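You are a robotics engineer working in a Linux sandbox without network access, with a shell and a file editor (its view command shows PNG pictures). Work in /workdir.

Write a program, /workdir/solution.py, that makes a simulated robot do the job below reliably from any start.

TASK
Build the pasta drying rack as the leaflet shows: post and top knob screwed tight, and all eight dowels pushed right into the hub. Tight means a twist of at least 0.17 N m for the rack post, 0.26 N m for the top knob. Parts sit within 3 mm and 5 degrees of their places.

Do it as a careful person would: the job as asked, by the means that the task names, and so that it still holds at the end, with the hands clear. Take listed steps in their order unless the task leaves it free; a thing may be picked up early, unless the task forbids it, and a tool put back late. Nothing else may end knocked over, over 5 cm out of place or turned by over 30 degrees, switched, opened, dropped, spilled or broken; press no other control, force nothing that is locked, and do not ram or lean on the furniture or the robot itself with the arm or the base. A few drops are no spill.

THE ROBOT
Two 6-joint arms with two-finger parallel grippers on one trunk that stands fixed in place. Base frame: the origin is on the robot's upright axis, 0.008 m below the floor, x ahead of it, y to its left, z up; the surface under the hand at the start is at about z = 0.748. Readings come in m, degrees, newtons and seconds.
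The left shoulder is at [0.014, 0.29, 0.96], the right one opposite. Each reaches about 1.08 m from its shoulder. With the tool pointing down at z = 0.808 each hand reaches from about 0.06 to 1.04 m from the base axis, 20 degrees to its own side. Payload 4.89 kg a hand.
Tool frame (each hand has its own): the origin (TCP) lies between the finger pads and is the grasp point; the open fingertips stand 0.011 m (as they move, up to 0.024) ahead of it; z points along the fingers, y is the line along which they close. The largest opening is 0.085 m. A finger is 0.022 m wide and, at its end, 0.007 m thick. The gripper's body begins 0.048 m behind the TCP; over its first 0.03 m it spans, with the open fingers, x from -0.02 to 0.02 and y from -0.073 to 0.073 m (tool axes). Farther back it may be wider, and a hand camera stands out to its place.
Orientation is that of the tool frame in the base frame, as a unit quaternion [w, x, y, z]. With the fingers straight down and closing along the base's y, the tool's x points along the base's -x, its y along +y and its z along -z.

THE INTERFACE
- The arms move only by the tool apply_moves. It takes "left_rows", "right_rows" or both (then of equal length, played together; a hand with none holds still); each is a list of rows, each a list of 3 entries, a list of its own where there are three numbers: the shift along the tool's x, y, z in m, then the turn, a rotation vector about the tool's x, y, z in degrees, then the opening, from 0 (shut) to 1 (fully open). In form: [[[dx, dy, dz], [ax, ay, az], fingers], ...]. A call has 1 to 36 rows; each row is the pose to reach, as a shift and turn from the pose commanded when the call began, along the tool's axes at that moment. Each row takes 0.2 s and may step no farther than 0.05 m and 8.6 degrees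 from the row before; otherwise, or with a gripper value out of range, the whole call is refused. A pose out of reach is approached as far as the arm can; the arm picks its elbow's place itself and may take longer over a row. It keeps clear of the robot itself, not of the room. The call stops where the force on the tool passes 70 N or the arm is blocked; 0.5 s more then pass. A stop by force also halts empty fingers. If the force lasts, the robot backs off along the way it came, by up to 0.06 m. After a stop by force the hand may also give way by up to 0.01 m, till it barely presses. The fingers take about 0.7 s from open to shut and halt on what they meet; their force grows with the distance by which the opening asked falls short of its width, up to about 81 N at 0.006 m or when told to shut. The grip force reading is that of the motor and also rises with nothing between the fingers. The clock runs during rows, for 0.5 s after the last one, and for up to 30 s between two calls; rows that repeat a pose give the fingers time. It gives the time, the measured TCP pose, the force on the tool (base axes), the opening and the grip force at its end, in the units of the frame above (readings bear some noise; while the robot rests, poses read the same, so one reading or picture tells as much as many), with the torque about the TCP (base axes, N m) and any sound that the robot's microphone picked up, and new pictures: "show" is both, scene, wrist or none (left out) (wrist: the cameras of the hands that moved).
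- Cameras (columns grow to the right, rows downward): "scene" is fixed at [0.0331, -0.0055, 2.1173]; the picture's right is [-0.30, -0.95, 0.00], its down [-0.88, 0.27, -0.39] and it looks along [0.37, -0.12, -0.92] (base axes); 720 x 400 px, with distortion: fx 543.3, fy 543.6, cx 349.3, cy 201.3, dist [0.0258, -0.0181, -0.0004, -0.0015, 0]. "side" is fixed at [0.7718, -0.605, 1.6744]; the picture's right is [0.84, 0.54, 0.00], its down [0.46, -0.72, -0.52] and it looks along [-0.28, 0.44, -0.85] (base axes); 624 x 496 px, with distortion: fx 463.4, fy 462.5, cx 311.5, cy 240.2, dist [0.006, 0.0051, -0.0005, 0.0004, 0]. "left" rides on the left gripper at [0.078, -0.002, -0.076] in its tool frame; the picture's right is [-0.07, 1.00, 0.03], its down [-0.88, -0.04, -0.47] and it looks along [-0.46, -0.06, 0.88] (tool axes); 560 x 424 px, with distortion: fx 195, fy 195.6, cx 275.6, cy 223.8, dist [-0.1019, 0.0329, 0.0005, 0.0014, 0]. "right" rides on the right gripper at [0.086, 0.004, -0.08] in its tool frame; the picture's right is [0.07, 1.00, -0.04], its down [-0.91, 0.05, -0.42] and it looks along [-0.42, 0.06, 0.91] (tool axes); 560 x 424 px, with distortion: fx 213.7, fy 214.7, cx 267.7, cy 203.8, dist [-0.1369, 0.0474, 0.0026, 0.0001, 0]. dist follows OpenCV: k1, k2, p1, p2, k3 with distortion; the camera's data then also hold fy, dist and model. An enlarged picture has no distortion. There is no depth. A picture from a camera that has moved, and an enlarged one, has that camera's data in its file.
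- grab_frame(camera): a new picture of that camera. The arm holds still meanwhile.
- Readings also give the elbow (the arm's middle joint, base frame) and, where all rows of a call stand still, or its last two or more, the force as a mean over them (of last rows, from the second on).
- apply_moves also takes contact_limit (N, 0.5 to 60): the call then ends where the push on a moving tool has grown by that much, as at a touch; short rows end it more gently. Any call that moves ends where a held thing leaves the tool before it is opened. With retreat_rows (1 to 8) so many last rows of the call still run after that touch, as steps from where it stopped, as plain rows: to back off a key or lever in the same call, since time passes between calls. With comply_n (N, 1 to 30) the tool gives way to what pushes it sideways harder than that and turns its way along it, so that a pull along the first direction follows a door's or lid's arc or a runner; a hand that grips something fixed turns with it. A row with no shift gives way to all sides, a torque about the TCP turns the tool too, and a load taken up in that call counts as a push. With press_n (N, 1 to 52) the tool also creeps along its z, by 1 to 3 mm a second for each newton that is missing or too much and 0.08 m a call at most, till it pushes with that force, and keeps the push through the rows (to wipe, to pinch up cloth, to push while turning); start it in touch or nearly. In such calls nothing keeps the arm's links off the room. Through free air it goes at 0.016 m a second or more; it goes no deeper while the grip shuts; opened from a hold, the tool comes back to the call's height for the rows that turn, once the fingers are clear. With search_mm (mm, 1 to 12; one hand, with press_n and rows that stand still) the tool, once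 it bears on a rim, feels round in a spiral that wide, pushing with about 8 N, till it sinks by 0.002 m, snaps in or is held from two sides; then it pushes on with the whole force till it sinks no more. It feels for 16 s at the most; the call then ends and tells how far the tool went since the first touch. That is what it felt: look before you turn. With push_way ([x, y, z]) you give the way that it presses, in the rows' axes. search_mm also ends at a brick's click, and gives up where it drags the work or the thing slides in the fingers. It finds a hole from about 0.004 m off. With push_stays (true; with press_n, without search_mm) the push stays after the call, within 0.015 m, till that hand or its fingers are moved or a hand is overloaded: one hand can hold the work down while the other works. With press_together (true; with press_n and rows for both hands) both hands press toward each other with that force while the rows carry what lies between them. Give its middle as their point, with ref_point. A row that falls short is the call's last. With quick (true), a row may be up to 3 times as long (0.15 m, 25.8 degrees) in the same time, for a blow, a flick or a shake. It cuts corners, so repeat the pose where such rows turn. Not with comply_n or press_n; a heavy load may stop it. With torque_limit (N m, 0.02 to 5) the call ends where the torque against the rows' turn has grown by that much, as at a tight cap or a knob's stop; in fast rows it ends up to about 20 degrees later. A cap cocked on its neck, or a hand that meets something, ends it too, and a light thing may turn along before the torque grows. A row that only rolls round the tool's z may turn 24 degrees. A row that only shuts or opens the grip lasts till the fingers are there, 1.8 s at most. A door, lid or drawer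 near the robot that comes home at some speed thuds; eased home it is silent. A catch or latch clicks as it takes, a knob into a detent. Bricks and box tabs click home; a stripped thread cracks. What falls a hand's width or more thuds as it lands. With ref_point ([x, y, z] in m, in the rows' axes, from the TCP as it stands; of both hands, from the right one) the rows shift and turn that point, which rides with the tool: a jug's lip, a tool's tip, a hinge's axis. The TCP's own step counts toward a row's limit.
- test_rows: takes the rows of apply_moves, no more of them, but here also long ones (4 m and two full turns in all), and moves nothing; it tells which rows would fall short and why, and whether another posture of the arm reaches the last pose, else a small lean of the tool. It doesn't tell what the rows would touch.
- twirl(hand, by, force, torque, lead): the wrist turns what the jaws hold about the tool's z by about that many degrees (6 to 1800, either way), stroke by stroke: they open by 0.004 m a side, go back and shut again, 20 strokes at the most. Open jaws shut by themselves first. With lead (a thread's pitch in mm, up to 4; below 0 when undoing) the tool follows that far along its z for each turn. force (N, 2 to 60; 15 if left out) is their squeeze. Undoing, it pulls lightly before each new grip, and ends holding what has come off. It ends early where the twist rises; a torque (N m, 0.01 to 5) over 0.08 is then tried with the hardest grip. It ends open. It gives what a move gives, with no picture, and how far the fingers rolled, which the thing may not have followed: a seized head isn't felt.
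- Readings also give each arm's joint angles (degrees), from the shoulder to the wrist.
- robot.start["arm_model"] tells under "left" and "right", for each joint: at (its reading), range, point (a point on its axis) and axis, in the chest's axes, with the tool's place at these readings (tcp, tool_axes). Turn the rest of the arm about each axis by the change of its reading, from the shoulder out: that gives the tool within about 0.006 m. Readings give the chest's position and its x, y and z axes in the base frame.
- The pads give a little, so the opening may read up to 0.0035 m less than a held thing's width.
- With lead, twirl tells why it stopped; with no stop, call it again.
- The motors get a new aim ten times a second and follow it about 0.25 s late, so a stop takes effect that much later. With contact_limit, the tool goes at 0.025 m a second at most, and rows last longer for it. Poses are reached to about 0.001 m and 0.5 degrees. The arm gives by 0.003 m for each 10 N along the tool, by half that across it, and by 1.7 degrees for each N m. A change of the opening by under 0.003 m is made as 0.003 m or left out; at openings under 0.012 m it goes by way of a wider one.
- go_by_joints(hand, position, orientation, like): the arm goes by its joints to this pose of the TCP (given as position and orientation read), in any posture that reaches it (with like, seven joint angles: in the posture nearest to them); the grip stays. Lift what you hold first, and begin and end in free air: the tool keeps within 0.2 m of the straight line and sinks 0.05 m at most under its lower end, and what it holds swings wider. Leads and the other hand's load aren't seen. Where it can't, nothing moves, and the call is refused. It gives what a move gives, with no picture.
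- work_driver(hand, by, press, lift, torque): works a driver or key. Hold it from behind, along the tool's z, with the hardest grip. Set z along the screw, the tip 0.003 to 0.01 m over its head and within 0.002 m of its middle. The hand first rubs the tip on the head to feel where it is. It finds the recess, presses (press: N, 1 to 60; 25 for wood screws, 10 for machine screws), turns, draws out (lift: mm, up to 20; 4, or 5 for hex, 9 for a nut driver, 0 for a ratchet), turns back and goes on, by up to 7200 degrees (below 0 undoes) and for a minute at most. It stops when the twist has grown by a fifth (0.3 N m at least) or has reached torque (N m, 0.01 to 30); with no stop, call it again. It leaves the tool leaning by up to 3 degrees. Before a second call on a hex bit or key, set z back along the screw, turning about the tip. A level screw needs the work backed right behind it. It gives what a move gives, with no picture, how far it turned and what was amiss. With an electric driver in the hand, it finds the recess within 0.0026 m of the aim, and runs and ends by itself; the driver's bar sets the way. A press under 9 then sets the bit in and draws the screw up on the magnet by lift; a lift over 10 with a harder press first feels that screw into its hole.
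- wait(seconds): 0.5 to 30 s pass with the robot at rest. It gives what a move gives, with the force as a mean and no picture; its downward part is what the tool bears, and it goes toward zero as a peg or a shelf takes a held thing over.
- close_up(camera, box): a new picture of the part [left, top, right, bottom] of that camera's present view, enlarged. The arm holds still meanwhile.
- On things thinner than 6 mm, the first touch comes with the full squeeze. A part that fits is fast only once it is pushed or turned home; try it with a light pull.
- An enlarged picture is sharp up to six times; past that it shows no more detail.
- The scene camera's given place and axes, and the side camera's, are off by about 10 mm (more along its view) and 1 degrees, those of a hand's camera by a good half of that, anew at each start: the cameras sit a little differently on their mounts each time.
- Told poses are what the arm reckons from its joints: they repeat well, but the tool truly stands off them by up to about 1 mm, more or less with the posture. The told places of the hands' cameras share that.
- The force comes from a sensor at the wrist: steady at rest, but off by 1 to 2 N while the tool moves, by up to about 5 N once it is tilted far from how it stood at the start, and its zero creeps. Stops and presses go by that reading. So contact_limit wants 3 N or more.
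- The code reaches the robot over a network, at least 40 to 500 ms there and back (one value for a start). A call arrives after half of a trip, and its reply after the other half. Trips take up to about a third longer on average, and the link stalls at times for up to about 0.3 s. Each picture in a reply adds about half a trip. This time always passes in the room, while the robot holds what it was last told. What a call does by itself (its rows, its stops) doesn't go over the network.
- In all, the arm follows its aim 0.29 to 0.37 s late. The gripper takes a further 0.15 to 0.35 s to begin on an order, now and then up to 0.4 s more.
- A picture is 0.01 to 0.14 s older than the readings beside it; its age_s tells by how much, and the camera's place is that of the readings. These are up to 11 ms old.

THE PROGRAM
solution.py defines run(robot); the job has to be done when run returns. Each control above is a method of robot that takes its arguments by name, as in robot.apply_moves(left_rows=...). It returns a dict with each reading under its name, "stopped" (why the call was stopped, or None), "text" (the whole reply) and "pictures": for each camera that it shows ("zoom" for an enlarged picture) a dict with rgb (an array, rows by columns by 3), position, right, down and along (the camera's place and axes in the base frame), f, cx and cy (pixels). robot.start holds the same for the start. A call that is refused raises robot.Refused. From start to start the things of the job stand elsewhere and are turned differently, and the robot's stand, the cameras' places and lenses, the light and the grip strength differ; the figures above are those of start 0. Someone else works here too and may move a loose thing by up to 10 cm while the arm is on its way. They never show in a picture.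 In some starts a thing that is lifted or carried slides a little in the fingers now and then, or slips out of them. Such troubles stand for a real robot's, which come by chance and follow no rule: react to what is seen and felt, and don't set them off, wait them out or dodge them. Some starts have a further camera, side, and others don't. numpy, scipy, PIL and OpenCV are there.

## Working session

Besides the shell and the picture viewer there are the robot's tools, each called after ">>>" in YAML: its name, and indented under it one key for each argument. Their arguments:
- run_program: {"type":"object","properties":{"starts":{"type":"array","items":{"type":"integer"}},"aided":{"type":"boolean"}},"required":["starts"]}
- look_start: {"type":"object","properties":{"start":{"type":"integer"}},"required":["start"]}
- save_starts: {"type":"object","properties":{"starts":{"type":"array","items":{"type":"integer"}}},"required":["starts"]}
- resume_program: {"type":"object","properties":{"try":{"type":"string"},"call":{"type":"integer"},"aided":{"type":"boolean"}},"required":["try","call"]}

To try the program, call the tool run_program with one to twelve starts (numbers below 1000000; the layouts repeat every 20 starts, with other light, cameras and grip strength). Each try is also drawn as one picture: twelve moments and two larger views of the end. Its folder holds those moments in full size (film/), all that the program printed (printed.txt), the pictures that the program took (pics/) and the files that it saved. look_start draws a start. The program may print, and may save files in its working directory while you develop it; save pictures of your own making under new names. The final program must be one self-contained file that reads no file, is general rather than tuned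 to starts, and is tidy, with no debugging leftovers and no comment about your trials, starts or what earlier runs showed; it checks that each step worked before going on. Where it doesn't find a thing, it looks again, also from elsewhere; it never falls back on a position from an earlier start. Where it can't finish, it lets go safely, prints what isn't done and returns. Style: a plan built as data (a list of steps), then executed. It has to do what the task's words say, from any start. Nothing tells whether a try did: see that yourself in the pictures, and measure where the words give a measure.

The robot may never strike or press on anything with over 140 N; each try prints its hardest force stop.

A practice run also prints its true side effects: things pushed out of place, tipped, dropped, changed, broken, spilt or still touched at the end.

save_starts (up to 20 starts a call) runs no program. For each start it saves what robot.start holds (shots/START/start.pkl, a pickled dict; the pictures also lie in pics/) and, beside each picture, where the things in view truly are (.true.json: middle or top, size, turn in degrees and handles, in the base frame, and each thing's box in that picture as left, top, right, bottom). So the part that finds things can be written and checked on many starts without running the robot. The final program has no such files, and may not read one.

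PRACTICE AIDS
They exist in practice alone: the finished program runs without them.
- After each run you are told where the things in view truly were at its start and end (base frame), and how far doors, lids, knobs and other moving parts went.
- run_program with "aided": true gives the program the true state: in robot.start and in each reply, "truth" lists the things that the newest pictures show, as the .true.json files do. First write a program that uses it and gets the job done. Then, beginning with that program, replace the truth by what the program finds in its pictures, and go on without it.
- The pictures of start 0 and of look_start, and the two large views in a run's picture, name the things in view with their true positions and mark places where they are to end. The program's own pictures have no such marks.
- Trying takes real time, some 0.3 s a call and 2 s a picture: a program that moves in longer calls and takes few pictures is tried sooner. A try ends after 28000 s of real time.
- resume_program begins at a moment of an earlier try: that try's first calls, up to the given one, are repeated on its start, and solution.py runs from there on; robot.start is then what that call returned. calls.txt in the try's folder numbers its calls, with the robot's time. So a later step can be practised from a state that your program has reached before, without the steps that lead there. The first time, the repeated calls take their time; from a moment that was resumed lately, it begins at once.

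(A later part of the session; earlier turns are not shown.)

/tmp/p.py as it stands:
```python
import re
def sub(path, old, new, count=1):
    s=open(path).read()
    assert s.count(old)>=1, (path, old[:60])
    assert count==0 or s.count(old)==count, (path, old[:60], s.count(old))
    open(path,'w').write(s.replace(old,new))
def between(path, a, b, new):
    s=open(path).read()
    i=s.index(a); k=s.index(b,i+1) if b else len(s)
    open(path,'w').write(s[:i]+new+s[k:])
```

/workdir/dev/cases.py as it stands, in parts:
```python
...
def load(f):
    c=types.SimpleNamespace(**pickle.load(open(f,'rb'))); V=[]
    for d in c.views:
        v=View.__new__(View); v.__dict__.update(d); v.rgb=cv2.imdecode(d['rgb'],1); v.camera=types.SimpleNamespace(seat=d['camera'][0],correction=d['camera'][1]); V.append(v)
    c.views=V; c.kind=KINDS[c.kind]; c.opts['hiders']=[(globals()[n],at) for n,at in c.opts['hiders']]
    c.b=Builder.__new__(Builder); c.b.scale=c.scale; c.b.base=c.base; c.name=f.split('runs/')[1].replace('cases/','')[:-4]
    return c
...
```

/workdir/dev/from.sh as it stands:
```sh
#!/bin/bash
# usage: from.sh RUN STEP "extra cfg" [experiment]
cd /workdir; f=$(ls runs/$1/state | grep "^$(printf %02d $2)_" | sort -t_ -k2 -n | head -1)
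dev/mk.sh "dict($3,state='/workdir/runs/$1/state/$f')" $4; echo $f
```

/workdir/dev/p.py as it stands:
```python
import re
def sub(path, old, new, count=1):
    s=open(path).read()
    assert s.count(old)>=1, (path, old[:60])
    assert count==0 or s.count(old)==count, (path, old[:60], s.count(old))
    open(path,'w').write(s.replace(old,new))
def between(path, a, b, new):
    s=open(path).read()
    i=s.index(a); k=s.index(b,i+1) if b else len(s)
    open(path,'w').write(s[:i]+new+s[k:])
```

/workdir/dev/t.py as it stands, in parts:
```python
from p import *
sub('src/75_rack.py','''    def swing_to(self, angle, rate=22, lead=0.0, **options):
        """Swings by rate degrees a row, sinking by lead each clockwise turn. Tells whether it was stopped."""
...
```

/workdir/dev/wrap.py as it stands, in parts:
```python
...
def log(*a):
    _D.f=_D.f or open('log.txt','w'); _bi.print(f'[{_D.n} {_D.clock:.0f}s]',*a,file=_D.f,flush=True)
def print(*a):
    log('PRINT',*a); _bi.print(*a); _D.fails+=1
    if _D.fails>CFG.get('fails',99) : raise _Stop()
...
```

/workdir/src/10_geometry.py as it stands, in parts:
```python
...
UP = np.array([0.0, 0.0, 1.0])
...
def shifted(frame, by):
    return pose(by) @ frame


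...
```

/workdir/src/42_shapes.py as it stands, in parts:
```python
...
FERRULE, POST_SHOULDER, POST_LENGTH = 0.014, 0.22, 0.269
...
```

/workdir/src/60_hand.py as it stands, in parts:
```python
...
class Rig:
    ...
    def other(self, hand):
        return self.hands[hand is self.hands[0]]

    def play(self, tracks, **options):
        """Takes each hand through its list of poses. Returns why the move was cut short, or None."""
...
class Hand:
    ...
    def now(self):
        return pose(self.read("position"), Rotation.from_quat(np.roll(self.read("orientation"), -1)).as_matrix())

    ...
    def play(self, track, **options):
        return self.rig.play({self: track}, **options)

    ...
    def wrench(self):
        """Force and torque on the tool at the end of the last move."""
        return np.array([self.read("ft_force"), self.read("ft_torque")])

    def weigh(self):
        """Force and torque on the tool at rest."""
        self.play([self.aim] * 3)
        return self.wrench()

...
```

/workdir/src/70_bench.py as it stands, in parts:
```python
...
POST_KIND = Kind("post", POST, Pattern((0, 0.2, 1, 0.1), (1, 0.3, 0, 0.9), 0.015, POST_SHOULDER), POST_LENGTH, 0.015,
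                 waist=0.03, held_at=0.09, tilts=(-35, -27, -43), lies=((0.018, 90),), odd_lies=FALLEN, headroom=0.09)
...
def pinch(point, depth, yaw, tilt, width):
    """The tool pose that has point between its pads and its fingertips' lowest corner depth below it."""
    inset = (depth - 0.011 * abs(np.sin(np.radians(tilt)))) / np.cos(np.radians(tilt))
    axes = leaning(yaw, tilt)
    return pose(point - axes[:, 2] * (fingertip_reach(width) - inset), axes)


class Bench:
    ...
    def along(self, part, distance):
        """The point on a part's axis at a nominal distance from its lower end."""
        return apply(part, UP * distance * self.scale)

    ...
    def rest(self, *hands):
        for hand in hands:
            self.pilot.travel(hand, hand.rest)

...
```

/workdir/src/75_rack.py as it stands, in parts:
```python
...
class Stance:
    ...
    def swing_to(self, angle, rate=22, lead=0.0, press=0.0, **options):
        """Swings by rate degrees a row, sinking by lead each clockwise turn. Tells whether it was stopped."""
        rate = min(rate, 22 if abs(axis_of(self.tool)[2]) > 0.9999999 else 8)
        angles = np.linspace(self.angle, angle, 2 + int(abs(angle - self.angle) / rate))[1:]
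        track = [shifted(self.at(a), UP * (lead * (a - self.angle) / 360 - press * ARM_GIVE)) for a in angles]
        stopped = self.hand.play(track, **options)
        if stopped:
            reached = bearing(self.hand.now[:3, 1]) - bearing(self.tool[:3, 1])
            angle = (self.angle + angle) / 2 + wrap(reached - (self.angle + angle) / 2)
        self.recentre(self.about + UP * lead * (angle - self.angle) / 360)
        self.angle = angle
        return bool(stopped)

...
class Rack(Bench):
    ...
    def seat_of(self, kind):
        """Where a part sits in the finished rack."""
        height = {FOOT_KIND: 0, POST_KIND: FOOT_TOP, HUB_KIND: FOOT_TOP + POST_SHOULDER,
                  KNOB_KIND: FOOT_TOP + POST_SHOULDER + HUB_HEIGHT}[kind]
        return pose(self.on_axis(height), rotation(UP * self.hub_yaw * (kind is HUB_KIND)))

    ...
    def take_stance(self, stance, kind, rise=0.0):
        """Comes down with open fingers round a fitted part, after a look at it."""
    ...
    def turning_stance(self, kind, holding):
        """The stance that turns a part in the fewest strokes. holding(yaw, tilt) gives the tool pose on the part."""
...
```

```bash
cd /workdir && sed -n '21,67p;283,302p;493,516p' runs/049_start153/log.txt | cut -c1-190; tail -42 runs/049_start153/log.txt | cut -c1-170
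```

```text
[71 175s] == STEP 3 screw the post tight real 211
[72 175s] TRUE foot [866 -33 756] y-82 t0 post [866 -33 908] y18 t0  hub [875 174 760] y-111 t0 knob [ 810 -498  757] y36 t0
[72 175s] DOWELS []
[74 180s] rack right post at [866 -33 908] ax [ 0. -0.  1.] sup 0.89 err [ 0.3  0.3 -0.4] true yaw 18.0 tilt 0 yaw 0.0
[75 184s] stance right tilt 20 -70 70
[79 195s]    twist 0.15 at -70.0 [-2.4 -1.3  0.3]
[80 196s]    twist 0.15 at -70.0 [-3.  -1.6  0.3]
[80 196s] screw_down turned 140.0
[86 207s]    twist 0.04 at 16.3 [ 1.1 -0.5 14.2]
[87 209s]    twist 0.04 at 12.9 [ 0.6 -0.6 14. ]
[88 210s]    twist 0.03 at 9.6 [ 0.2 -0.2 14.2]
[89 212s]    twist 0.05 at 6.1 [ 0.5  0.2 14.6]
[90 213s]    twist 0.06 at 2.8 [ 0. -0. 14.]
[91 215s]    twist 0.05 at -0.5 [ 0.  -0.  14.6]
[92 216s]    twist 0.07 at -3.8 [ 0.3 -1.  13.4]
[93 218s]    twist 0.09 at -7.0 [-0.1 -1.  14.4]
[94 220s]    twist 0.08 at -9.9 [-0.2  0.1 14.6]
[95 221s]    twist 0.06 at -13.0 [ 0.9  0.4 13.8]
[96 223s]    twist 0.10 at -16.1 [ 1.  -0.6 13.2]
[97 224s]    twist 0.10 at -19.0 [ 0.6 -0.5 14. ]
[98 226s]    twist 0.10 at -21.9 [ 0.6 -1.3 14.4]
[99 227s]    twist 0.10 at -24.8 [ 1.6 -1.4 14.2]
[100 229s]    twist 0.07 at -27.7 [ 0.5  0.3 14. ]
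[101 230s]    twist 0.14 at -30.8 [ 1.3 -2.  13.6]
[103 234s] tighten 0.10470226346608363
[107 245s]    twist 0.16 at -70.0 [-2.8 -1.6  1. ]
[108 246s]    twist 0.12 at -70.0 [-3.6 -1.2 -0.1]
[108 246s] screw_down turned 280.0
[113 264s]   note ["stopped in row 10 (left hand): the force on the tool changed by as much as was asked; the commanded pose now lies on the row's line, as far along as t"]
[114 266s] hold_foot True [ 0.008 -0.503 -0.864] [-2.5  0.4 14. ]
[118 271s]    twist 0.06 at 16.3 [-0.9 -1.8  5.8]
[119 273s]    twist 0.06 at 13.1 [-2.2 -0.4  5.4]
[120 274s]    twist 0.09 at 9.9 [-1.6 -0.5  6. ]
[121 276s]    twist 0.09 at 6.9 [-1.2 -1.7  6.8]
[122 277s]    twist 0.06 at 3.9 [-1.5 -0.6  6.1]
[123 279s]    twist 0.09 at 0.8 [-0.8 -1.8  6.6]
[124 280s]    twist 0.08 at -2.2 [-0.6 -1.4  6.6]
[125 282s]    twist 0.06 at -5.2 [-1.1 -0.2  6. ]
[126 284s]    twist 0.11 at -8.4 [-1.1 -0.4  6.6]
[127 285s]    twist 0.11 at -11.3 [-1.5 -1.2  5.4]
[128 287s]    twist 0.12 at -14.1 [-0.8 -1.3  5.4]
[129 288s]    twist 0.08 at -16.8 [-1.4 -1.6  5.6]
[130 290s]    twist 0.15 at -19.8 [-0.8 -2.1  6. ]
[131 291s]    twist 0.13 at -22.3 [-0.6 -1.9  6.8]
[132 293s]    twist 0.12 at -25.0 [-0.9 -1.5  6.4]
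[133 294s]    twist 0.15 at -27.7 [-0.9 -1.5  6.1]
[135 298s] tighten 0.13943564427037553
[456 910s]   note ["stopped in row 10 (left hand): the force on the tool changed by as much as was asked; the commanded pose now lies on the row's line, as far along as t"]
[457 911s] hold_foot True [ 0.008 -0.503 -0.864] [-5.9 -0.2 14.9]
[461 918s]    twist 0.04 at 16.3 [ 3.1 -1.2  4.9]
[462 920s]    twist 0.10 at 12.9 [ 3.3 -1.   4.5]
[463 921s]    twist 0.05 at 10.1 [ 1.5 -2.   4.9]
[464 923s]    twist 0.11 at 6.8 [ 2.7 -1.5  5.9]
[465 924s]    twist 0.07 at 4.0 [ 3.2 -1.8  5.3]
[466 926s]    twist 0.10 at 0.9 [ 2.9 -2.8  5.7]
[467 927s]    twist 0.10 at -2.0 [ 3.  -3.4  5.1]
[468 929s]    twist 0.13 at -4.9 [ 3.4 -3.4  4.8]
[469 930s]    twist 0.15 at -7.6 [ 3.6 -2.8  4.8]
[470 932s]    twist 0.15 at -10.1 [ 2.8 -2.4  4.6]
[471 933s]    twist 0.15 at -12.5 [ 2.2 -2.6  4.8]
[472 935s]    twist 0.18 at -15.0 [ 2.6 -2.2  4.4]
[473 936s]    twist 0.24 at -17.3 [ 3.9 -2.8  5. ]
[474 938s]    twist 0.29 at -19.1 [ 4.7 -3.4  5.5]
[475 940s]    twist 0.23 at -20.5 [ 3.7 -2.6  5.5]
[476 941s]    twist 0.29 at -22.3 [ 3.2 -3.6  5.3]
[478 945s] tighten 0.2625013396561889
[483 958s] == STEP 4 slide the hub onto the post real 877
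[1290 2391s] == STEP 15 screw the top knob tight real 2798
[1291 2391s] TRUE foot [868 -32 756] y-86 t0 post [868 -32 904] y-152 t0  hub [ 868  -32 1014] y-162 t0 knob [ 868  -32 1062] y38 t0
[1291 2391s] DOWELS [(0, -0.4, -0.6), (1, 0.4, -2.6), (2, 0.2, 1.4), (3, 0.4, -1.6), (4, 0.2, 1.4), (5, -0.0, -2.6), (6, -0.7, 1.4), (7, -0.5, -2.6)]
[1293 2395s] rack right knob at [ 869  -32 1061] ax [-0. -0.  1.] sup 0.83 err [ 1.2  0.3 -1. ] true yaw 38.0 tilt 0 yaw -27.5
[1294 2398s] stance right tilt 20 -50 50
[1298 2407s]    twist 0.19 at -50.0 [0.1 0.9 0.9]
[1299 2409s]    twist 0.17 at -50.0 [-0.1  1.3  0.6]
[1299 2409s] screw_down turned 190
[1305 2420s]    twist 0.05 at 15.0 [ 1.8  0.8 12.1]
[1306 2421s]    twist 0.06 at 10.0 [ 1.5  0.8 11.4]
[1307 2423s]    twist 0.09 at 5.0 [ 1.3  1.1 11.6]
[1308 2424s]    twist 0.04 at 0.0 [-0.   0.9 12.6]
[1309 2426s]    twist 0.07 at -5.0 [ 0.1  1.5 11. ]
[1310 2427s]    twist 0.10 at -10.0 [ 1.1  1.1 10.8]
[1311 2429s]    twist 0.11 at -15.0 [ 1.   0.8 11.3]
[1312 2430s]    twist 0.12 at -20.0 [ 0.7  1.8 12.1]
[1313 2432s]    twist 0.13 at -25.0 [ 1.   1.9 11.7]
[1314 2433s]    twist 0.18 at -30.0 [-0.   2.1 10.8]
[1315 2435s]    twist 0.16 at -35.0 [ 0.5  1.  11.4]
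[1316 2436s]    twist 0.19 at -40.0 [ 1.4  0.4 12.1]
[1317 2438s]    twist 0.17 at -45.0 [ 1.2  1.5 12.1]
[1318 2440s]    twist 0.17 at -50.0 [ 2.4  2.3 11.9]
[1320 2443s] tighten 0.18020994557448478
[1325 2463s]   note ["stopped in row 9 (left hand): the force on the tool changed by as much as was asked; the commanded pose now lies on the row's line, as far along as th"]
[1945 3649s]    twist 0.03 at 15.0 [ 0.   1.8 10. ]
[1946 3651s]    twist 0.03 at 10.0 [0.7 1.6 9.4]
[1947 3652s]    twist 0.03 at 5.0 [-0.2  2.6  9.6]
[1948 3654s]    twist 0.04 at 0.0 [-0.6  3.6  9.8]
[1949 3655s]    twist 0.10 at -5.0 [-1.2  3.1 10.4]
[1950 3657s]    twist 0.08 at -10.0 [-0.9  3.1  9.8]
[1951 3658s]    twist 0.13 at -15.0 [-0.7  3.6  9.6]
[1952 3660s]    twist 0.14 at -20.0 [ 0.2  4.4 10.2]
[1953 3661s]    twist 0.18 at -25.0 [ 0.   3.8 11. ]
[1954 3663s]    twist 0.16 at -30.0 [1.5 4.1 9.5]
[1955 3664s]    twist 0.18 at -35.0 [ 1.1  4.6 10. ]
[1956 3666s]    twist 0.24 at -40.0 [1.5 3.8 9.6]
[1957 3668s]    twist 0.20 at -45.0 [2.5 4.2 7.6]
[1958 3669s]    twist 0.25 at -50.0 [1.6 3.6 8. ]
[1960 3672s] tighten 0.22605743713245757
[1960 3672s] PRINT Trying to screw the top knob tight: the knob does not come tight
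[1971 3696s] spots {'hub': [], 'post': [], 'dowel': [], 'knob': []}
[1971 3696s] == STEP 15 screw the top knob tight real 4517
[1972 3696s] TRUE foot [874 -43 756] y-89 t0 post [874 -43 904] y-156 t0  hub [ 873  -43 1014] y-166 t0 knob [ 874  -43 1053] y-58 t0
[1972 3696s] DOWELS [(0, -0.2, -2.6), (1, 0.2, -2.6), (2, 0.5, -0.6), (3, 0.7, -1.6), (4, 0.5, -0.6), (5, 0.2, -1.6), (6, -0.5, -0.6), (7, -0.7, -2.6)]
[1974 3701s] rack right knob at [ 874  -43 1053] ax [-0. -0.  1.] sup 0.85 err [ 0.5 -0.1 -0.3] true yaw -58.0 tilt 0 yaw -27.5
[1977 3707s] stance right tilt 20 -50 50
[1982 3717s]    twist 0.46 at -50.0 [-1.6  0.6  0.4]
[1983 3719s]    twist 0.35 at -50.0 [-1.8  2.   0.6]
[1983 3719s] screw_down turned 690
[1989 3730s]    twist 0.37 at 15.0 [ 1.   0.4 11.6]
[1990 3732s]    twist 0.42 at 10.0 [ 0.1 -1.2 10.4]
[1991 3733s]    twist 0.44 at 5.0 [ 0.6  0.2 11.4]
[1992 3735s]    twist 0.47 at 0.0 [ 0.8  0.6 11.8]
[1994 3738s] tighten 0.45479326139960086
[1998 3753s]   note ["stopped in row 9 (left hand): the force on the tool changed by as much as was asked; the commanded pose now lies on the row's line, as far along as 
[1999 3755s] hold_foot True [ 0.488 -0.573 -0.658] [-4.  -2.4 15. ]
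[2003 3761s]    twist 0.50 at 15.0 [-1. -2.  6.]
[2004 3763s]    twist 0.51 at 10.0 [-0.4 -1.7  5.8]
[2005 3764s]    twist 0.68 at 5.0 [-1.  -3.1  4.9]
[2006 3766s]    twist 0.70 at 4.0 [-1.9 -4.   5.2]
[2008 3769s] tighten 0.6890119891637209
[2013 3782s] == STEP 16 take the hands away real 4612
[2014 3782s] TRUE foot [871 -44 756] y-115 t0 post [871 -44 904] y165 t0  hub [ 871  -44 1014] y155 t0 knob [ 871  -44 1053] y176 t0
[2014 3782s] DOWELS [(0, -0.9, -2.6), (1, -0.4, -3.6), (2, -0.4, -0.6), (3, 0.6, -1.6), (4, 0.1, -0.6), (5, 0.6, -1.6), (6, 0.5, -0.6), (7, -0.4, -3.6)]
[2015 3787s] PRINT The rack is built.
[2015 3787s] END real 4615
```

```bash
cd /workdir && cat dev/wrap.py
```

```text
# ======== development wrapper (not part of the final program)
import pickle as _pk, time as _tm, traceback as _tb, os as _os, builtins as _bi, sys as _sys
np.set_printoptions(precision=3,suppress=True,linewidth=200)
class _D: n=0; fit=0; f=None; t0=_tm.time(); clock=0; truth=[]; b=None; fails=0
def log(*a):
    _D.f=_D.f or open('log.txt','w'); _bi.print(f'[{_D.n} {_D.clock:.0f}s]',*a,file=_D.f,flush=True)
def print(*a):
    log('PRINT',*a); _bi.print(*a); _D.fails+=1
    if _D.fails>CFG.get('fails',99) : raise _Stop()
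class _Stop(Exception): pass
class _Proxy:
    def __init__(s,r): s._r=r; s.start=r.start; s.Refused=r.Refused
    def __getattr__(s,name):
        def call(**k):
            r=getattr(s._r,name)(**k); _D.n+=1; _D.clock=r.get('clock',_D.clock)
            if r.get('truth'): _D.truth=r['truth']
            if name=='apply_moves':
                extra=[l[:150] for l in r['text'].split('\n') if l and not l.startswith(('left_','right_','chest','clock','left joints','right joints','hardest','stops so'))]
                if extra: log('  note',extra)
                who=[f.name for f in _tb.extract_stack()]
                for h in('left','right'):
                    if h+'_rows' in k and set(who)&set(CFG.get('trace',())): log('   ',who[-4],h[0],len(k[h+'_rows']),r[h+'_position'],'Z',(Rotation.from_quat(np.roll(r[h+'_orientation'],-1)).as_matrix()[:2,2]*57.3).round(1),'F',r[h+'_ft_force'],'T',r[h+'_ft_torque'],'w',r[h+'_grip_width'],r[h+'_gripper_force'])
            return r
        return call
_fit=fit
def fit(sights,*a):
    x,sup=_fit(sights,*a); _D.last=(sights,x,sup)
    who=[f.name for f in _tb.extract_stack() if f.name in('calibrate','locate','take','sight_rack','sight_load','press_dowel')][-1:]
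    key=(id(sights[0].view),id(sights[0].shape)); 
    if key!=getattr(_D,'key',None): _D.key=key; _D.best=-1; _D.fit+=1
    if sup>_D.best:
        _D.best=sup; ims=[]
        for q in sights[:2]:
            im=q.view.rgb.copy(); ok=(np.abs(q.misfit(x))<1+0.0003*q.density)&(q.trust>0.3)
            for p,o in zip(q.pixels_at(x),ok): cv2.circle(im,tuple(np.rint(p*16).astype(int).tolist()),16,(0,255,255) if o else (255,0,0),-1,cv2.LINE_AA,4)
            ims.append(cv2.resize(im,(560,424)))
        im=np.hstack(ims)
        cv2.putText(im,'%.2f'%sup,(3,32),0,.5,(255,255,0)); _os.makedirs('fits',exist_ok=True); cv2.imwrite(f'fits/{_D.n:03d}_{"".join(who)}.jpg',im[...,::-1])
    return x,sup
def _dump(name,views,**k):
    V=[]
    for v in views:
        d=dict(v.__dict__); d['rgb']=cv2.imencode('.jpg',v.rgb,[cv2.IMWRITE_JPEG_QUALITY,97,cv2.IMWRITE_JPEG_SAMPLING_FACTOR,cv2.IMWRITE_JPEG_SAMPLING_FACTOR_444])[1]; d['camera']=(v.camera.seat,v.camera.correction); V.append(d)
    _os.makedirs('cases',exist_ok=True); _pk.dump(dict(views=V,truth=_D.truth,**k),open(f'cases/{_D.n:04d}_{name}.pkl','wb'))
_best_fit=Bench.best_fit
def _bf(b,views,kind,guesses,*a,**k):
    r=_best_fit(b,views,kind,guesses,*a,**k)
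    who=[f.name for f in _tb.extract_stack() if f.name in('locate','take','sight_rack','sight_load','press_dowel')][-1]
    shapes={id(globals()[n]):n for n in('FOOT','POST','HUB','DOWEL','KNOB','BLOCK')}
    k=dict(k,hiders=[(shapes[id(s)],at) for s,at in k.get('hiders',())])
    _dump(who+'_'+kind.name,views,kind=kind.name,guesses=guesses,args=a,opts=k,scale=b.scale,base=b.base,result=r,now=[h.now for h in b.hands]); return r
Bench.best_fit=_bf
_NAMES={'foot':'marble foot','post':'rack post','hub':'rack hub','dowel':'drying dowel','knob':'top knob'}
def _err(b,kind,part):
    c=b.along(part,(0.032 if kind.name=='foot' else kind.length)/2); T=[t for t in _D.truth if t['name']==_NAMES[kind.name]]
    s=f'{kind.name} at {(c*1000).round().astype(int)} ax {axis_of(part)} sup {_D.best:.2f}'
    if T: t=min(T,key=lambda t:norm(c-t['centre'])); s+=f" err {((c-t['centre'])*1000).round(1)} true yaw {t['yaw']} tilt {t['tilt']}"
    return s
def _hook(cls,name,after):
    if not hasattr(cls,name): return
    f=getattr(cls,name)
    def g(*a,**k):
        r=f(*a,**k); after(r,*a,**k); return r
    setattr(cls,name,g)
_hook(Bench,'locate',lambda r,b,kind,*a,**k:log('locate',_err(b,kind,r.part),len(r.views)))
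_hook(Bench,'take',lambda r,b,*a,**k:log('fetched',r.side,'w',r.width,'in_hand',place(r.load.in_hand)*1000,axis_of(r.load.in_hand)))
_hook(Bench,'calibrate',lambda r,b,h:log('calibrated',h.side,place(h.camera.correction)*1000,'s %.4f'%b.scale,_err(b,FOOT_KIND,pose(b.base))))
_hook(Bench,'find_parts',lambda r,b,v:log('spots',{k.name:[tuple((p[:2]*1000).round().astype(int).tolist()) for p,*_ in s] for k,s in b.spots.items()}))
_hook(Bench,'map_room',lambda r,b,v:cv2.imwrite('room.png',(b.pilot.room.heights.clip(0,1)**.5*255).astype(np.uint8)[::-1,::-1]))
_hook(Builder,'sight_rack',lambda r,b,h,kind,*a,**k:log('rack',h.side,_err(b,kind,r),'yaw %.1f'%b.hub_yaw))
_hook(Builder,'sight_load',lambda r,b,h,*a,**k:log('load',_err(b,h.load.kind,r),'in_hand',place(h.load.in_hand)*1000,axis_of(h.load.in_hand)))
_hook(Builder,'take_stance',lambda r,b,s,*a,**k:log('stance',s.hand.side,'tilt',s.tilt,s.low,s.high))
_hook(Builder,'screw_down',lambda r,b,s,t:log('screw_down turned',b.turned_by[t.kind]))
_hook(Builder,'tighten',lambda r,*a,**k:log('tighten',r))
_hook(Stance,'twist',lambda r,s,z:log('   twist %.2f at %.1f'%(r,s.angle),(s.hand.wrench()-z)[0].round(1)))
def _team(r,b,*a):
    if b.team is not getattr(_D,'team',None): _D.team=b.team; log('team way %.0f'%bearing(b.team.way),'offset',b.team.offset*1000)
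_hook(Builder,'form_team',_team)
_push=Builder.push
def _p2(b,way,*a,**k):
    hand=b.team.pusher; play=b.rig.play; T=[]; p0=place(hand.now); f0=hand.wrench()[0]
    def pl(tr,**o):
        r=play(tr,**o); T.append('%.0f:%.0f%s'%((place(hand.now)-p0)@way*1000,(f0-hand.wrench()[0])@way,'w'*(len(tr[hand])>6))); return r
    b.rig.play=pl
    try: return _push(b,way,*a,**k)
    finally: del b.rig.play; log('  trace',' '.join(T[1:-1]))
Builder.push=_p2
_hook(Builder,'push',lambda r,b,w,t,*a,**k:log('pushed %.1f of %.1f sliding %.0f home %s'%(r.gone*1000,t*1000,r.sliding,r.home)))
_leave=Builder.leave_dowel
def _l2(b,dowel,seat,push):
    e=inverse(seat)@dowel; log('leave off',(place(e)*1000).round(1),'deg',np.degrees(axis_of(e)[:2]).round(1),'seat up %.1f'%np.degrees(axis_of(seat)[2])); return _leave(b,dowel,seat,push)
Builder.leave_dowel=_l2
def _route(r,p,h,e):
    c=max(p.crowding(h,np.linspace(a,b,30)).max() for a,b in zip(r,r[1:]))
    if c>0.6: log('  route',h.side,len(r),'crowding %.2f'%c,'ends',p.crowding(h,[r[0],r[-1]]))
_hook(Pilot,'route',_route)
def _grasps(r,b,find,*a):
    if find.top: log('grasp cost %.2f'%r[0],r[1].side,'z',axis_of(r[3]).round(2))
_hook(Bench,'best_grasp',_grasps); _hook(Bench,'grasp_by_middle',_grasps)
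_hook(Hand,'holds_fast',lambda r,h,*a:log('holds_fast',r))
_hook(Builder,'hold_foot',lambda r,b,h:log('hold_foot',r is not None,axis_of(h.now),h.wrench()[0]))
_KINDS={k.name:k for k in(FOOT_KIND,POST_KIND,HUB_KIND,DOWEL_KIND,KNOB_KIND)}
class _P(_pk.Pickler):
    def persistent_id(s,o):
        if isinstance(o,Kind): return ('kind',o.name)
        if isinstance(o,_Proxy): return ('robot',0)
        if isinstance(o,type) and o.__module__==__name__: return ('class',o.__name__)
        if isinstance(o,View) or isinstance(o,np.ndarray) and (o.size>1e6 or o.shape==(424,560)): return ('field',0)
def _state(robot,b):
    T=robot.grab_frame(camera='side' if 'side' in robot.start['pictures'] else 'scene').get('truth') or []; _D.n+=1
    g=lambda n:[t for t in T if t['name']==n]; s=' '.join(f"{n[-4:]} {(np.array(t['centre'])*1000).round().astype(int)} y{t['yaw']:.0f} t{t['tilt']}" for n in('marble foot','rack post','rack hub','top knob') for t in g(n))
    log('TRUE',s)
    for h in g('rack hub'):
        D=[(np.array(t['centre'])-h['centre']) for t in g('drying dowel')]
        log('DOWELS',sorted((round((bearing(d)-h['yaw'])/45)%8,round(float(norm(level(d))-.096*b.scale)*1000,1),round(float(d[2]+.008*b.scale)*1000,1)) for d in D if norm(d)<.13 and h['centre'][2]>.9))
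_run=run
def run(robot):
    global PLAN,Builder
    px=_Proxy(robot); B=Builder; first=0
    if CFG.get('state'):
        class U(_pk.Unpickler):
            def persistent_load(s,i): return {'kind':lambda:_KINDS[i[1]],'robot':lambda:px,'class':lambda:globals()[i[1]],'field':lambda:None}[i[0]]()
        first,_D.n,b=U(open(CFG['state'],'rb')).load(); r=b.pilot.room
        r.field=np.float32(ndimage.distance_transform_edt(~(np.arange(0,.8,.01)<=r.heights[...,None]))*.01); Builder=lambda r:b
    def stepper(i,name,f):
        def g(b,*a):
            _D.b=b; log('== STEP',i,name,'real %.0f'%(_tm.time()-_D.t0))
            if i>2 and _D.truth: _state(robot,b)
            if i: _os.makedirs('state',exist_ok=True); _P(open(f'state/{i:02d}_{_D.n}.pkl','wb')).dump((i,_D.n,b))
            if i>=CFG.get('stop',99): raise _Stop()
            return f(b,*a)
        return g
    PLAN=[(p[0],stepper(i,*p[:2]),*p[2:]) for i,p in enumerate(PLAN)][first:]
    try:
        if 'experiment' in globals(): experiment(b if CFG.get('state') else B(px),px)
        else: _run(px)
    except _Stop: pass
    except Exception: log(_tb.format_exc()); _bi.print('CRASH')
    log('END real %.0f'%(_tm.time()-_D.t0))
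```

```bash
cd /workdir && cat dev/e_undo.py | head -20; cat > dev/e_zero.py <<'E'

def experiment(b,px):
    def holding(post, yaw, tilt):
        return pinch(b.along(post, POST_SHOULDER - 0.003), 0.011, yaw, tilt, POST_KIND.waist * b.scale)
    kind=POST_KIND
    for h in b.hands: log(h.side,'rest',h.weigh().round(2).tolist())
    st=b.turning_stance(kind, functools.partial(holding, shifted(b.seat_of(kind), UP * 0.004)))
    b.rest(b.rig.other(st.hand)); b.take_stance(st,kind,0.004)
    for a in list(range(70,-71,-20))+list(range(-70,71,20)):
        st.swing_to(a); w0=st.hand.wrench(); w=st.hand.weigh(); st.hand.play([st.hand.aim]*12); w2=st.hand.wrench()
        R=st.hand.now[:3,:3]
        log(a,'F',w2[0].round(1),'T',w2[1].round(2),'Tz',w0[1][2],w[1][2],'tool F',(R.T@w2[0]).round(1),'T',(R.T@w2[1]).round(2))
    for i in range(6):
        r=px.wait(seconds=3); log('wait',r['right_ft_force'],r['right_ft_torque'])
E
python3 - <<'E'
import sys; sys.path.insert(0,'dev')
from p import *
sub('src/75_rack.py','''        angles = np.linspace(self.angle, angle, 2 + int(abs(angle - self.angle) / rate))[1:]
''','''        angles = np.linspace(self.angle, angle, 2 + int(abs(angle - self.angle) / rate))[not press:]
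''')
E
dev/from.sh 049_start153 3 "fails=0" dev/e_zero.py
```

```text
def experiment(b,robot):
    kind=KNOB_KIND if not b.wanted[KNOB_KIND] else POST_KIND
    holding=functools.partial(b.hold_on,KNOB_KIND) if kind is KNOB_KIND else lambda post,yaw,tilt:pinch(b.along(post,POST_SHOULDER-0.003),0.011,yaw,tilt,POST_KIND.waist*b.scale)
    s=b.turning_stance(kind,functools.partial(holding,b.seat_of(kind))); b.take_stance(s,kind); _state(robot,b)
    b.hold_foot(b.rig.other(s.hand))
    for step,n in ((-1.5,22),(2,20),(-2,30),(2,22)):
        zero=s.regrip(kind.waist*b.scale,0); T=[]
        for k in range(n):
            s.angle+=step; s.hand.follow([shifted(s.at(s.angle),-UP*30*ARM_GIVE)]*3); f,t=s.hand.wrench()-zero; T.append('%.2f'%abs(t[2]))
            if t[2]>.8: break
        log('UNDO' if step>0 else 'DO',' '.join(T)); s.let_go_to(kind.waist*b.scale,s.angle); _state(robot,b)
    b.let_go(s.hand,.09)
03_72.pkl
```

>>> resume_program:
  try: "049_start153"
  call: 72
  aided: true

```text
start 153: the program ran to its end; ended at 314 s after 59 calls; force stops 0; side effects: the hand isn't clear of rack post; picture: runs/050_start153/film.png
truly, at the start (base frame, m): marble foot middle [0.865, -0.033, 0.756], turned -83.0 degrees; rack hub middle [0.875, 0.174, 0.76], turned -111.0 degrees; drying dowel middle [0.777, 0.399, 0.765], turned -86.0 degrees; drying dowel middle [0.784, 0.354, 0.765], turned -86.0 degrees; drying dowel middle [0.79, 0.309, 0.765], turned -86.0 degrees; drying dowel middle [0.787, 0.264, 0.765], turned -86.0 degrees; drying dowel middle [0.839, -0.24, 0.765], turned -69.0 degrees; drying dowel middle [0.858, -0.281, 0.765], turned -69.0 degrees; drying dowel middle [0.868, -0.325, 0.765], turned -69.0 degrees; drying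 dowel middle [0.888, -0.366, 0.765], turned -69.0 degrees; rack post middle [0.695, -0.002, 0.774], turned -168.0 degrees; top knob middle [0.941, -0.131, 0.757], turned 115.0 degrees; post cradle middle [0.688, 0.022, 0.755], turned 12.0 degrees; dowel cradle middle [0.863, -0.303, 0.751], turned -69.0 degrees; dowel cradle middle [0.785, 0.331, 0.751], turned -86.0 degrees
truly, at the end (base frame, m): marble foot middle [0.866, -0.033, 0.756], turned -82.0 degrees; rack hub middle [0.875, 0.174, 0.76], turned -111.0 degrees; drying dowel middle [0.777, 0.399, 0.765], turned -86.0 degrees; drying dowel middle [0.784, 0.354, 0.765], turned -86.0 degrees; drying dowel middle [0.79, 0.309, 0.765], turned -86.0 degrees; drying dowel middle [0.787, 0.264, 0.765], turned -86.0 degrees; drying dowel middle [0.839, -0.24, 0.765], turned -69.0 degrees; drying dowel middle [0.858, -0.281, 0.765], turned -69.0 degrees; drying dowel middle [0.868, -0.325, 0.765], turned -69.0 degrees; drying dowel middle [0.888, -0.366, 0.765], turned -69.0 degrees; rack post middle [0.866, -0.033, 0.908], turned 18.0 degrees; top knob middle [0.81, -0.498, 0.757], turned 36.0 degrees; chilli oil bottle middle [1.1, -0.066, 0.84], turned 163.0 degrees; post cradle middle [0.688, 0.022, 0.755], turned 12.0 degrees; dowel cradle middle [0.863, -0.303, 0.751], turned -69.0 degrees; leaflet middle [1.075, 0.271, 0.864], turned -79.0 degrees
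```

```bash
cd /workdir && cat runs/050_start153/log.txt | sed 's/  */ /g' | cut -c1-170; python3 - <<'E'
import pickle
d=pickle.load(open('shots/13/start.pkl','rb')); print(d['text'][:1500])
E
```

```text
[73 178s] left rest [[0.2, -0.4, -0.1], [0.05, 0.02, 0.0]]
[74 179s] right rest [[-2.4, 1.5, -0.8], [0.01, -0.3, -0.33]]
[76 183s] rack right post at [866 -33 908] ax [ 0. -0. 1.] sup 0.86 err [ 0.3 0.3 -0.3] true yaw 18.0 tilt 0 yaw 0.0
[77 187s] stance right tilt 20 -70 70
[80 195s] 70 F [0. 0.4 0.1] T [-0.03 -0.02 -0.06] Tz -0.07 -0.06 tool F [-0.4 -0. 0. ] T [0.04 0.03 0.05]
[83 201s] 50 F [-0.3 0.6 -0.2] T [-0.03 -0.06 -0.08] Tz -0.11 -0.09 tool F [-0.4 0.4 0.4] T [0.09 0.01 0.05]
[86 208s] 30 F [-0.6 0.8 0.4] T [-0.08 -0.1 -0.1 ] Tz -0.08 -0.11 tool F [-0.4 0.9 -0.3] T [0.15 0.01 0.05]
[89 214s] 10 F [-1.1 0.3 0. ] T [ 0.02 -0.15 -0.08] Tz -0.08 -0.07 tool F [ 0.7 0.9 -0.2] T [ 0.09 -0.13 0.05]
[92 220s] -10 F [-0.4 1.1 0.2] T [-0.09 -0.04 -0.07] Tz -0.07 -0.07 tool F [ 0. 1.2 -0.2] T [ 0.12 -0.01 0.03]
[95 227s] -30 F [-0.8 0.5 -0.5] T [-0.03 -0.13 0.01] Tz 0.02 0.0 tool F [1. 0.4 0.2] T [ 0.02 -0.13 -0.02]
[98 233s] -50 F [-0.8 0.2 -0.6] T [ 0. -0.15 0.05] Tz 0.03 0.04 tool F [ 1. -0.2 0.3] T [-0.08 -0.14 -0.03]
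[101 240s] -70 F [-0.6 -0.4 0.4] T [ 0.08 -0.06 0.08] Tz 0.07 0.08 tool F [ 0. -0.7 -0.4] T [-0.12 0.01 -0.04]
[104 246s] -70 F [-0.6 -0.4 0.2] T [ 0.07 -0.07 0.07] Tz 0.07 0.08 tool F [ 0.1 -0.7 -0.2] T [-0.12 -0. -0.03]
[107 252s] -50 F [-1. 0.7 0. ] T [-0.04 -0.15 0.03] Tz 0.03 0.04 tool F [ 1.1 0.2 -0.4] T [-0.03 -0.15 -0.02]
[110 259s] -30 F [-1.3 1.1 0. ] T [-0.12 -0.19 -0.03] Tz 0.0 -0.01 tool F [ 1.3 1. -0.5] T [ 0.11 -0.2 -0.01]
[113 265s] -10 F [-1.3 0.7 -0.1] T [-0.04 -0.2 -0.04] Tz -0.05 -0.05 tool F [ 1. 1. -0.3] T [ 0.1 -0.18 0.01]
[116 272s] 10 F [-1.9 0.7 0.4] T [-0.06 -0.25 -0.11] Tz -0.11 -0.12 tool F [ 0.9 1.7 -0.8] T [ 0.22 -0.17 0.04]
[119 278s] 30 F [-1.4 0.4 -0.6] T [ 0.02 -0.23 -0.11] Tz -0.11 -0.11 tool F [0.6 1.4 0.4] T [ 0.21 -0.15 0.04]
[122 284s] 50 F [-0.8 0.1 -0.6] T [ 0.07 -0.16 -0.1 ] Tz -0.09 -0.1 tool F [0.3 0.8 0.5] T [ 0.16 -0.11 0.05]
[125 291s] 70 F [0.5 0.2 0.8] T [-0.04 0.02 -0.05] Tz -0.07 -0.07 tool F [-0.4 -0.5 -0.7] T [-0.01 0.04 0.06]
[126 295s] wait [0.2, 0.0, 0.4] [0.01, -0.01, -0.06]
[127 298s] wait [0.5, -0.3, 0.2] [0.06, 0.02, -0.06]
[128 302s] wait [0.6, -0.2, 0.2] [0.05, 0.05, -0.06]
[129 306s] wait [0.7, 0.1, 0.4] [0.01, 0.06, -0.05]
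[130 310s] wait [0.4, -0.1, 0.1] [0.04, 0.02, -0.07]
[131 314s] wait [0.4, -0.2, 0.4] [0.05, 0.02, -0.06]
[131 314s] END real 150
clock: 0.0
left_position: [0.5835, 0.2611, 1.0855]
left_orientation: [0.0, 0.0, 1.0, 0.0]
left_ft_force: [0.0, 0.0, 0.0]
left_ft_torque: [0.0, 0.0, 0.0]
left_grip_width: 0.0851
left_gripper_force: 0.1
left_joint angles: [2.7, 5.7, 0.0, 92.4, 98.1, 90.0, 2.7]
left_elbow: [0.1022, 0.4108, 1.383]
right_position: [0.6716, -0.4113, 1.0312]
right_orientation: [0.0, 0.0, 1.0, 0.0]
right_ft_force: [0.0, 0.0, 0.0]
right_ft_torque: [0.0, 0.0, 0.0]
right_grip_width: 0.0851
right_gripper_force: 0.0
right_joint angles: [-11.8, 15.9, 0.0, 88.2, 104.1, 90.0, -11.8]
right_elbow: [0.1758, -0.4369, 1.3691]
chest position: [-0.0001, -0.0, 0.96]
chest axes: [[1.0, 0.0, 0.0], [0.0, 1.0, 0.0], [0.0, 0.0, 1.0]]
```

```bash
cd /workdir && for r in runs/044_start1*; do echo $r $(awk '/STEP 3|STEP 15/{p=1} /STEP 4|STEP 16/{p=0} p&&/stance/{printf "| %s t%s %s %s: ",$4,$6,$7,$8; n=0} p&&/twist/&&n<5{printf "%s@%s ",$4,$6; n++}' $r/log.txt); done; grep -n "regrip\|\.twist\|let_go_to\|swing_to\|take_stance" src/*.py
```

```text
runs/044_start120 | right t0 -180 150: 0.02@-180.0 0.02@-180.0 0.02@-180.0 0.02@-10.0 0.02@-30.0 | right t0 -180 150: 0.04@-180.0 0.04@-180.0 0.03@-180.0 0.04@-180.0 0.04@-60.0
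runs/044_start121 | right t0 -180 160: 0.02@-180.0 0.03@-180.0 0.02@-180.0 0.04@30.0 0.01@10.0 | right t0 -180 160: 0.04@-180.0 0.03@-180.0 0.05@-180.0 0.06@-180.0 0.02@-10.0
runs/044_start123 | right t0 -180 160: 0.02@-180.0 0.02@-180.0 0.02@-180.0 0.01@30.0 0.02@10.0 | right t0 -180 160: 0.04@-180.0 0.03@-180.0 0.01@-180.0 0.03@-180.0 0.01@-10.0
runs/044_start125 | right t0 -180 160: 0.00@-180.0 0.01@-180.0 0.01@-180.0 0.02@30.0 0.01@10.0 | right t0 -180 160: 0.03@-180.0 0.04@-180.0 0.05@-180.0 0.03@-180.0 0.04@-10.0
runs/044_start127 | left t0 -160 180: 0.03@-160.0 0.01@-160.0 0.02@-160.0 0.01@50.0 -0.00@30.0 | left t0 -160 180: 0.04@-160.0 0.03@-160.0 0.01@-160.0 0.03@-160.0 0.02@10.0
runs/044_start128 | right t0 -180 150: 0.03@-180.0 0.03@-180.0 0.03@-180.0 0.03@-10.0 0.04@-30.0 | right t0 -180 150: 0.01@-180.0 0.02@-180.0 0.03@-180.0 0.00@-180.0 0.02@-60.0
runs/044_start130 | right t0 -170 150: 0.01@-170.0 0.03@-170.0 0.02@-170.0 0.02@-40.0 0.02@-60.0 | left t10 -80 90: -0.03@-80.0 -0.03@-80.0 -0.03@-80.0 0.00@-80.0 -0.04@-80.0
runs/044_start131 | right t0 -180 160: 0.03@-180.0 0.03@-180.0 0.00@-180.0 0.01@30.0 -0.04@10.0 | right t0 -180 160: -0.02@-180.0 0.04@-180.0 0.05@-180.0 -0.03@-180.0 0.04@-10.0
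runs/044_start135 | left t0 -150 180: 0.02@-150.0 0.07@-150.0 0.03@-150.0 0.04@20.0 0.02@0.0 | right t0 -180 160: 0.02@-180.0 0.02@-180.0 0.02@-180.0 0.02@-180.0 0.03@-10.0
runs/044_start137 | right t0 -180 150: -0.01@-180.0 0.01@-180.0 0.01@-180.0 0.03@-10.0 0.01@-30.0 | right t0 -180 160: 0.02@-180.0 0.02@-180.0 0.03@-180.0 0.02@-180.0 0.02@-10.0
src/75_rack.py:22:    def swing_to(self, angle, rate=22, lead=0.0, press=0.0, **options):
src/75_rack.py:35:    def let_go_to(self, width, angle):
src/75_rack.py:43:        self.swing_to(angle)
src/75_rack.py:45:    def regrip(self, width, angle):
src/75_rack.py:48:        self.let_go_to(width, angle)
src/75_rack.py:255:    def take_stance(self, stance, kind, rise=0.0):
src/75_rack.py:289:                zero = stance.regrip(width, stance.high)
src/75_rack.py:292:            if stance.swing_to(stance.angle - turn, lead=THREAD_PITCH * self.scale, press=press):
src/75_rack.py:295:            if stance.twist(zero) > SNUG:
src/75_rack.py:297:                if stance.twist(zero) > 0.7 * SNUG:
src/75_rack.py:304:        zero = stance.regrip(width, stance.angle)
src/75_rack.py:310:            torques.append(stance.twist(zero))
src/75_rack.py:351:        self.take_stance(stance, kind, proud)
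src/75_rack.py:356:            stance.let_go_to(kind.waist * self.scale, min(max(20, stance.low + 50), stance.high))
src/80_dowels.py:82:        self.take_stance(team.holder, HUB_KIND)
src/80_dowels.py:112:            stopped = abs(angle - before) > 0.3 and stance.swing_to(angle, 8, torque_limit=0.6)
src/80_dowels.py:122:                stance.regrip(HUB_KIND.waist * self.scale, within_sweep(-missing(hole)))
src/80_dowels.py:253:            twist, push = self.twist_fast(way)
src/90_plan.py:71:        stance.swing_to(max(stance.low, -170), 8, THREAD_PITCH * self.scale)
```

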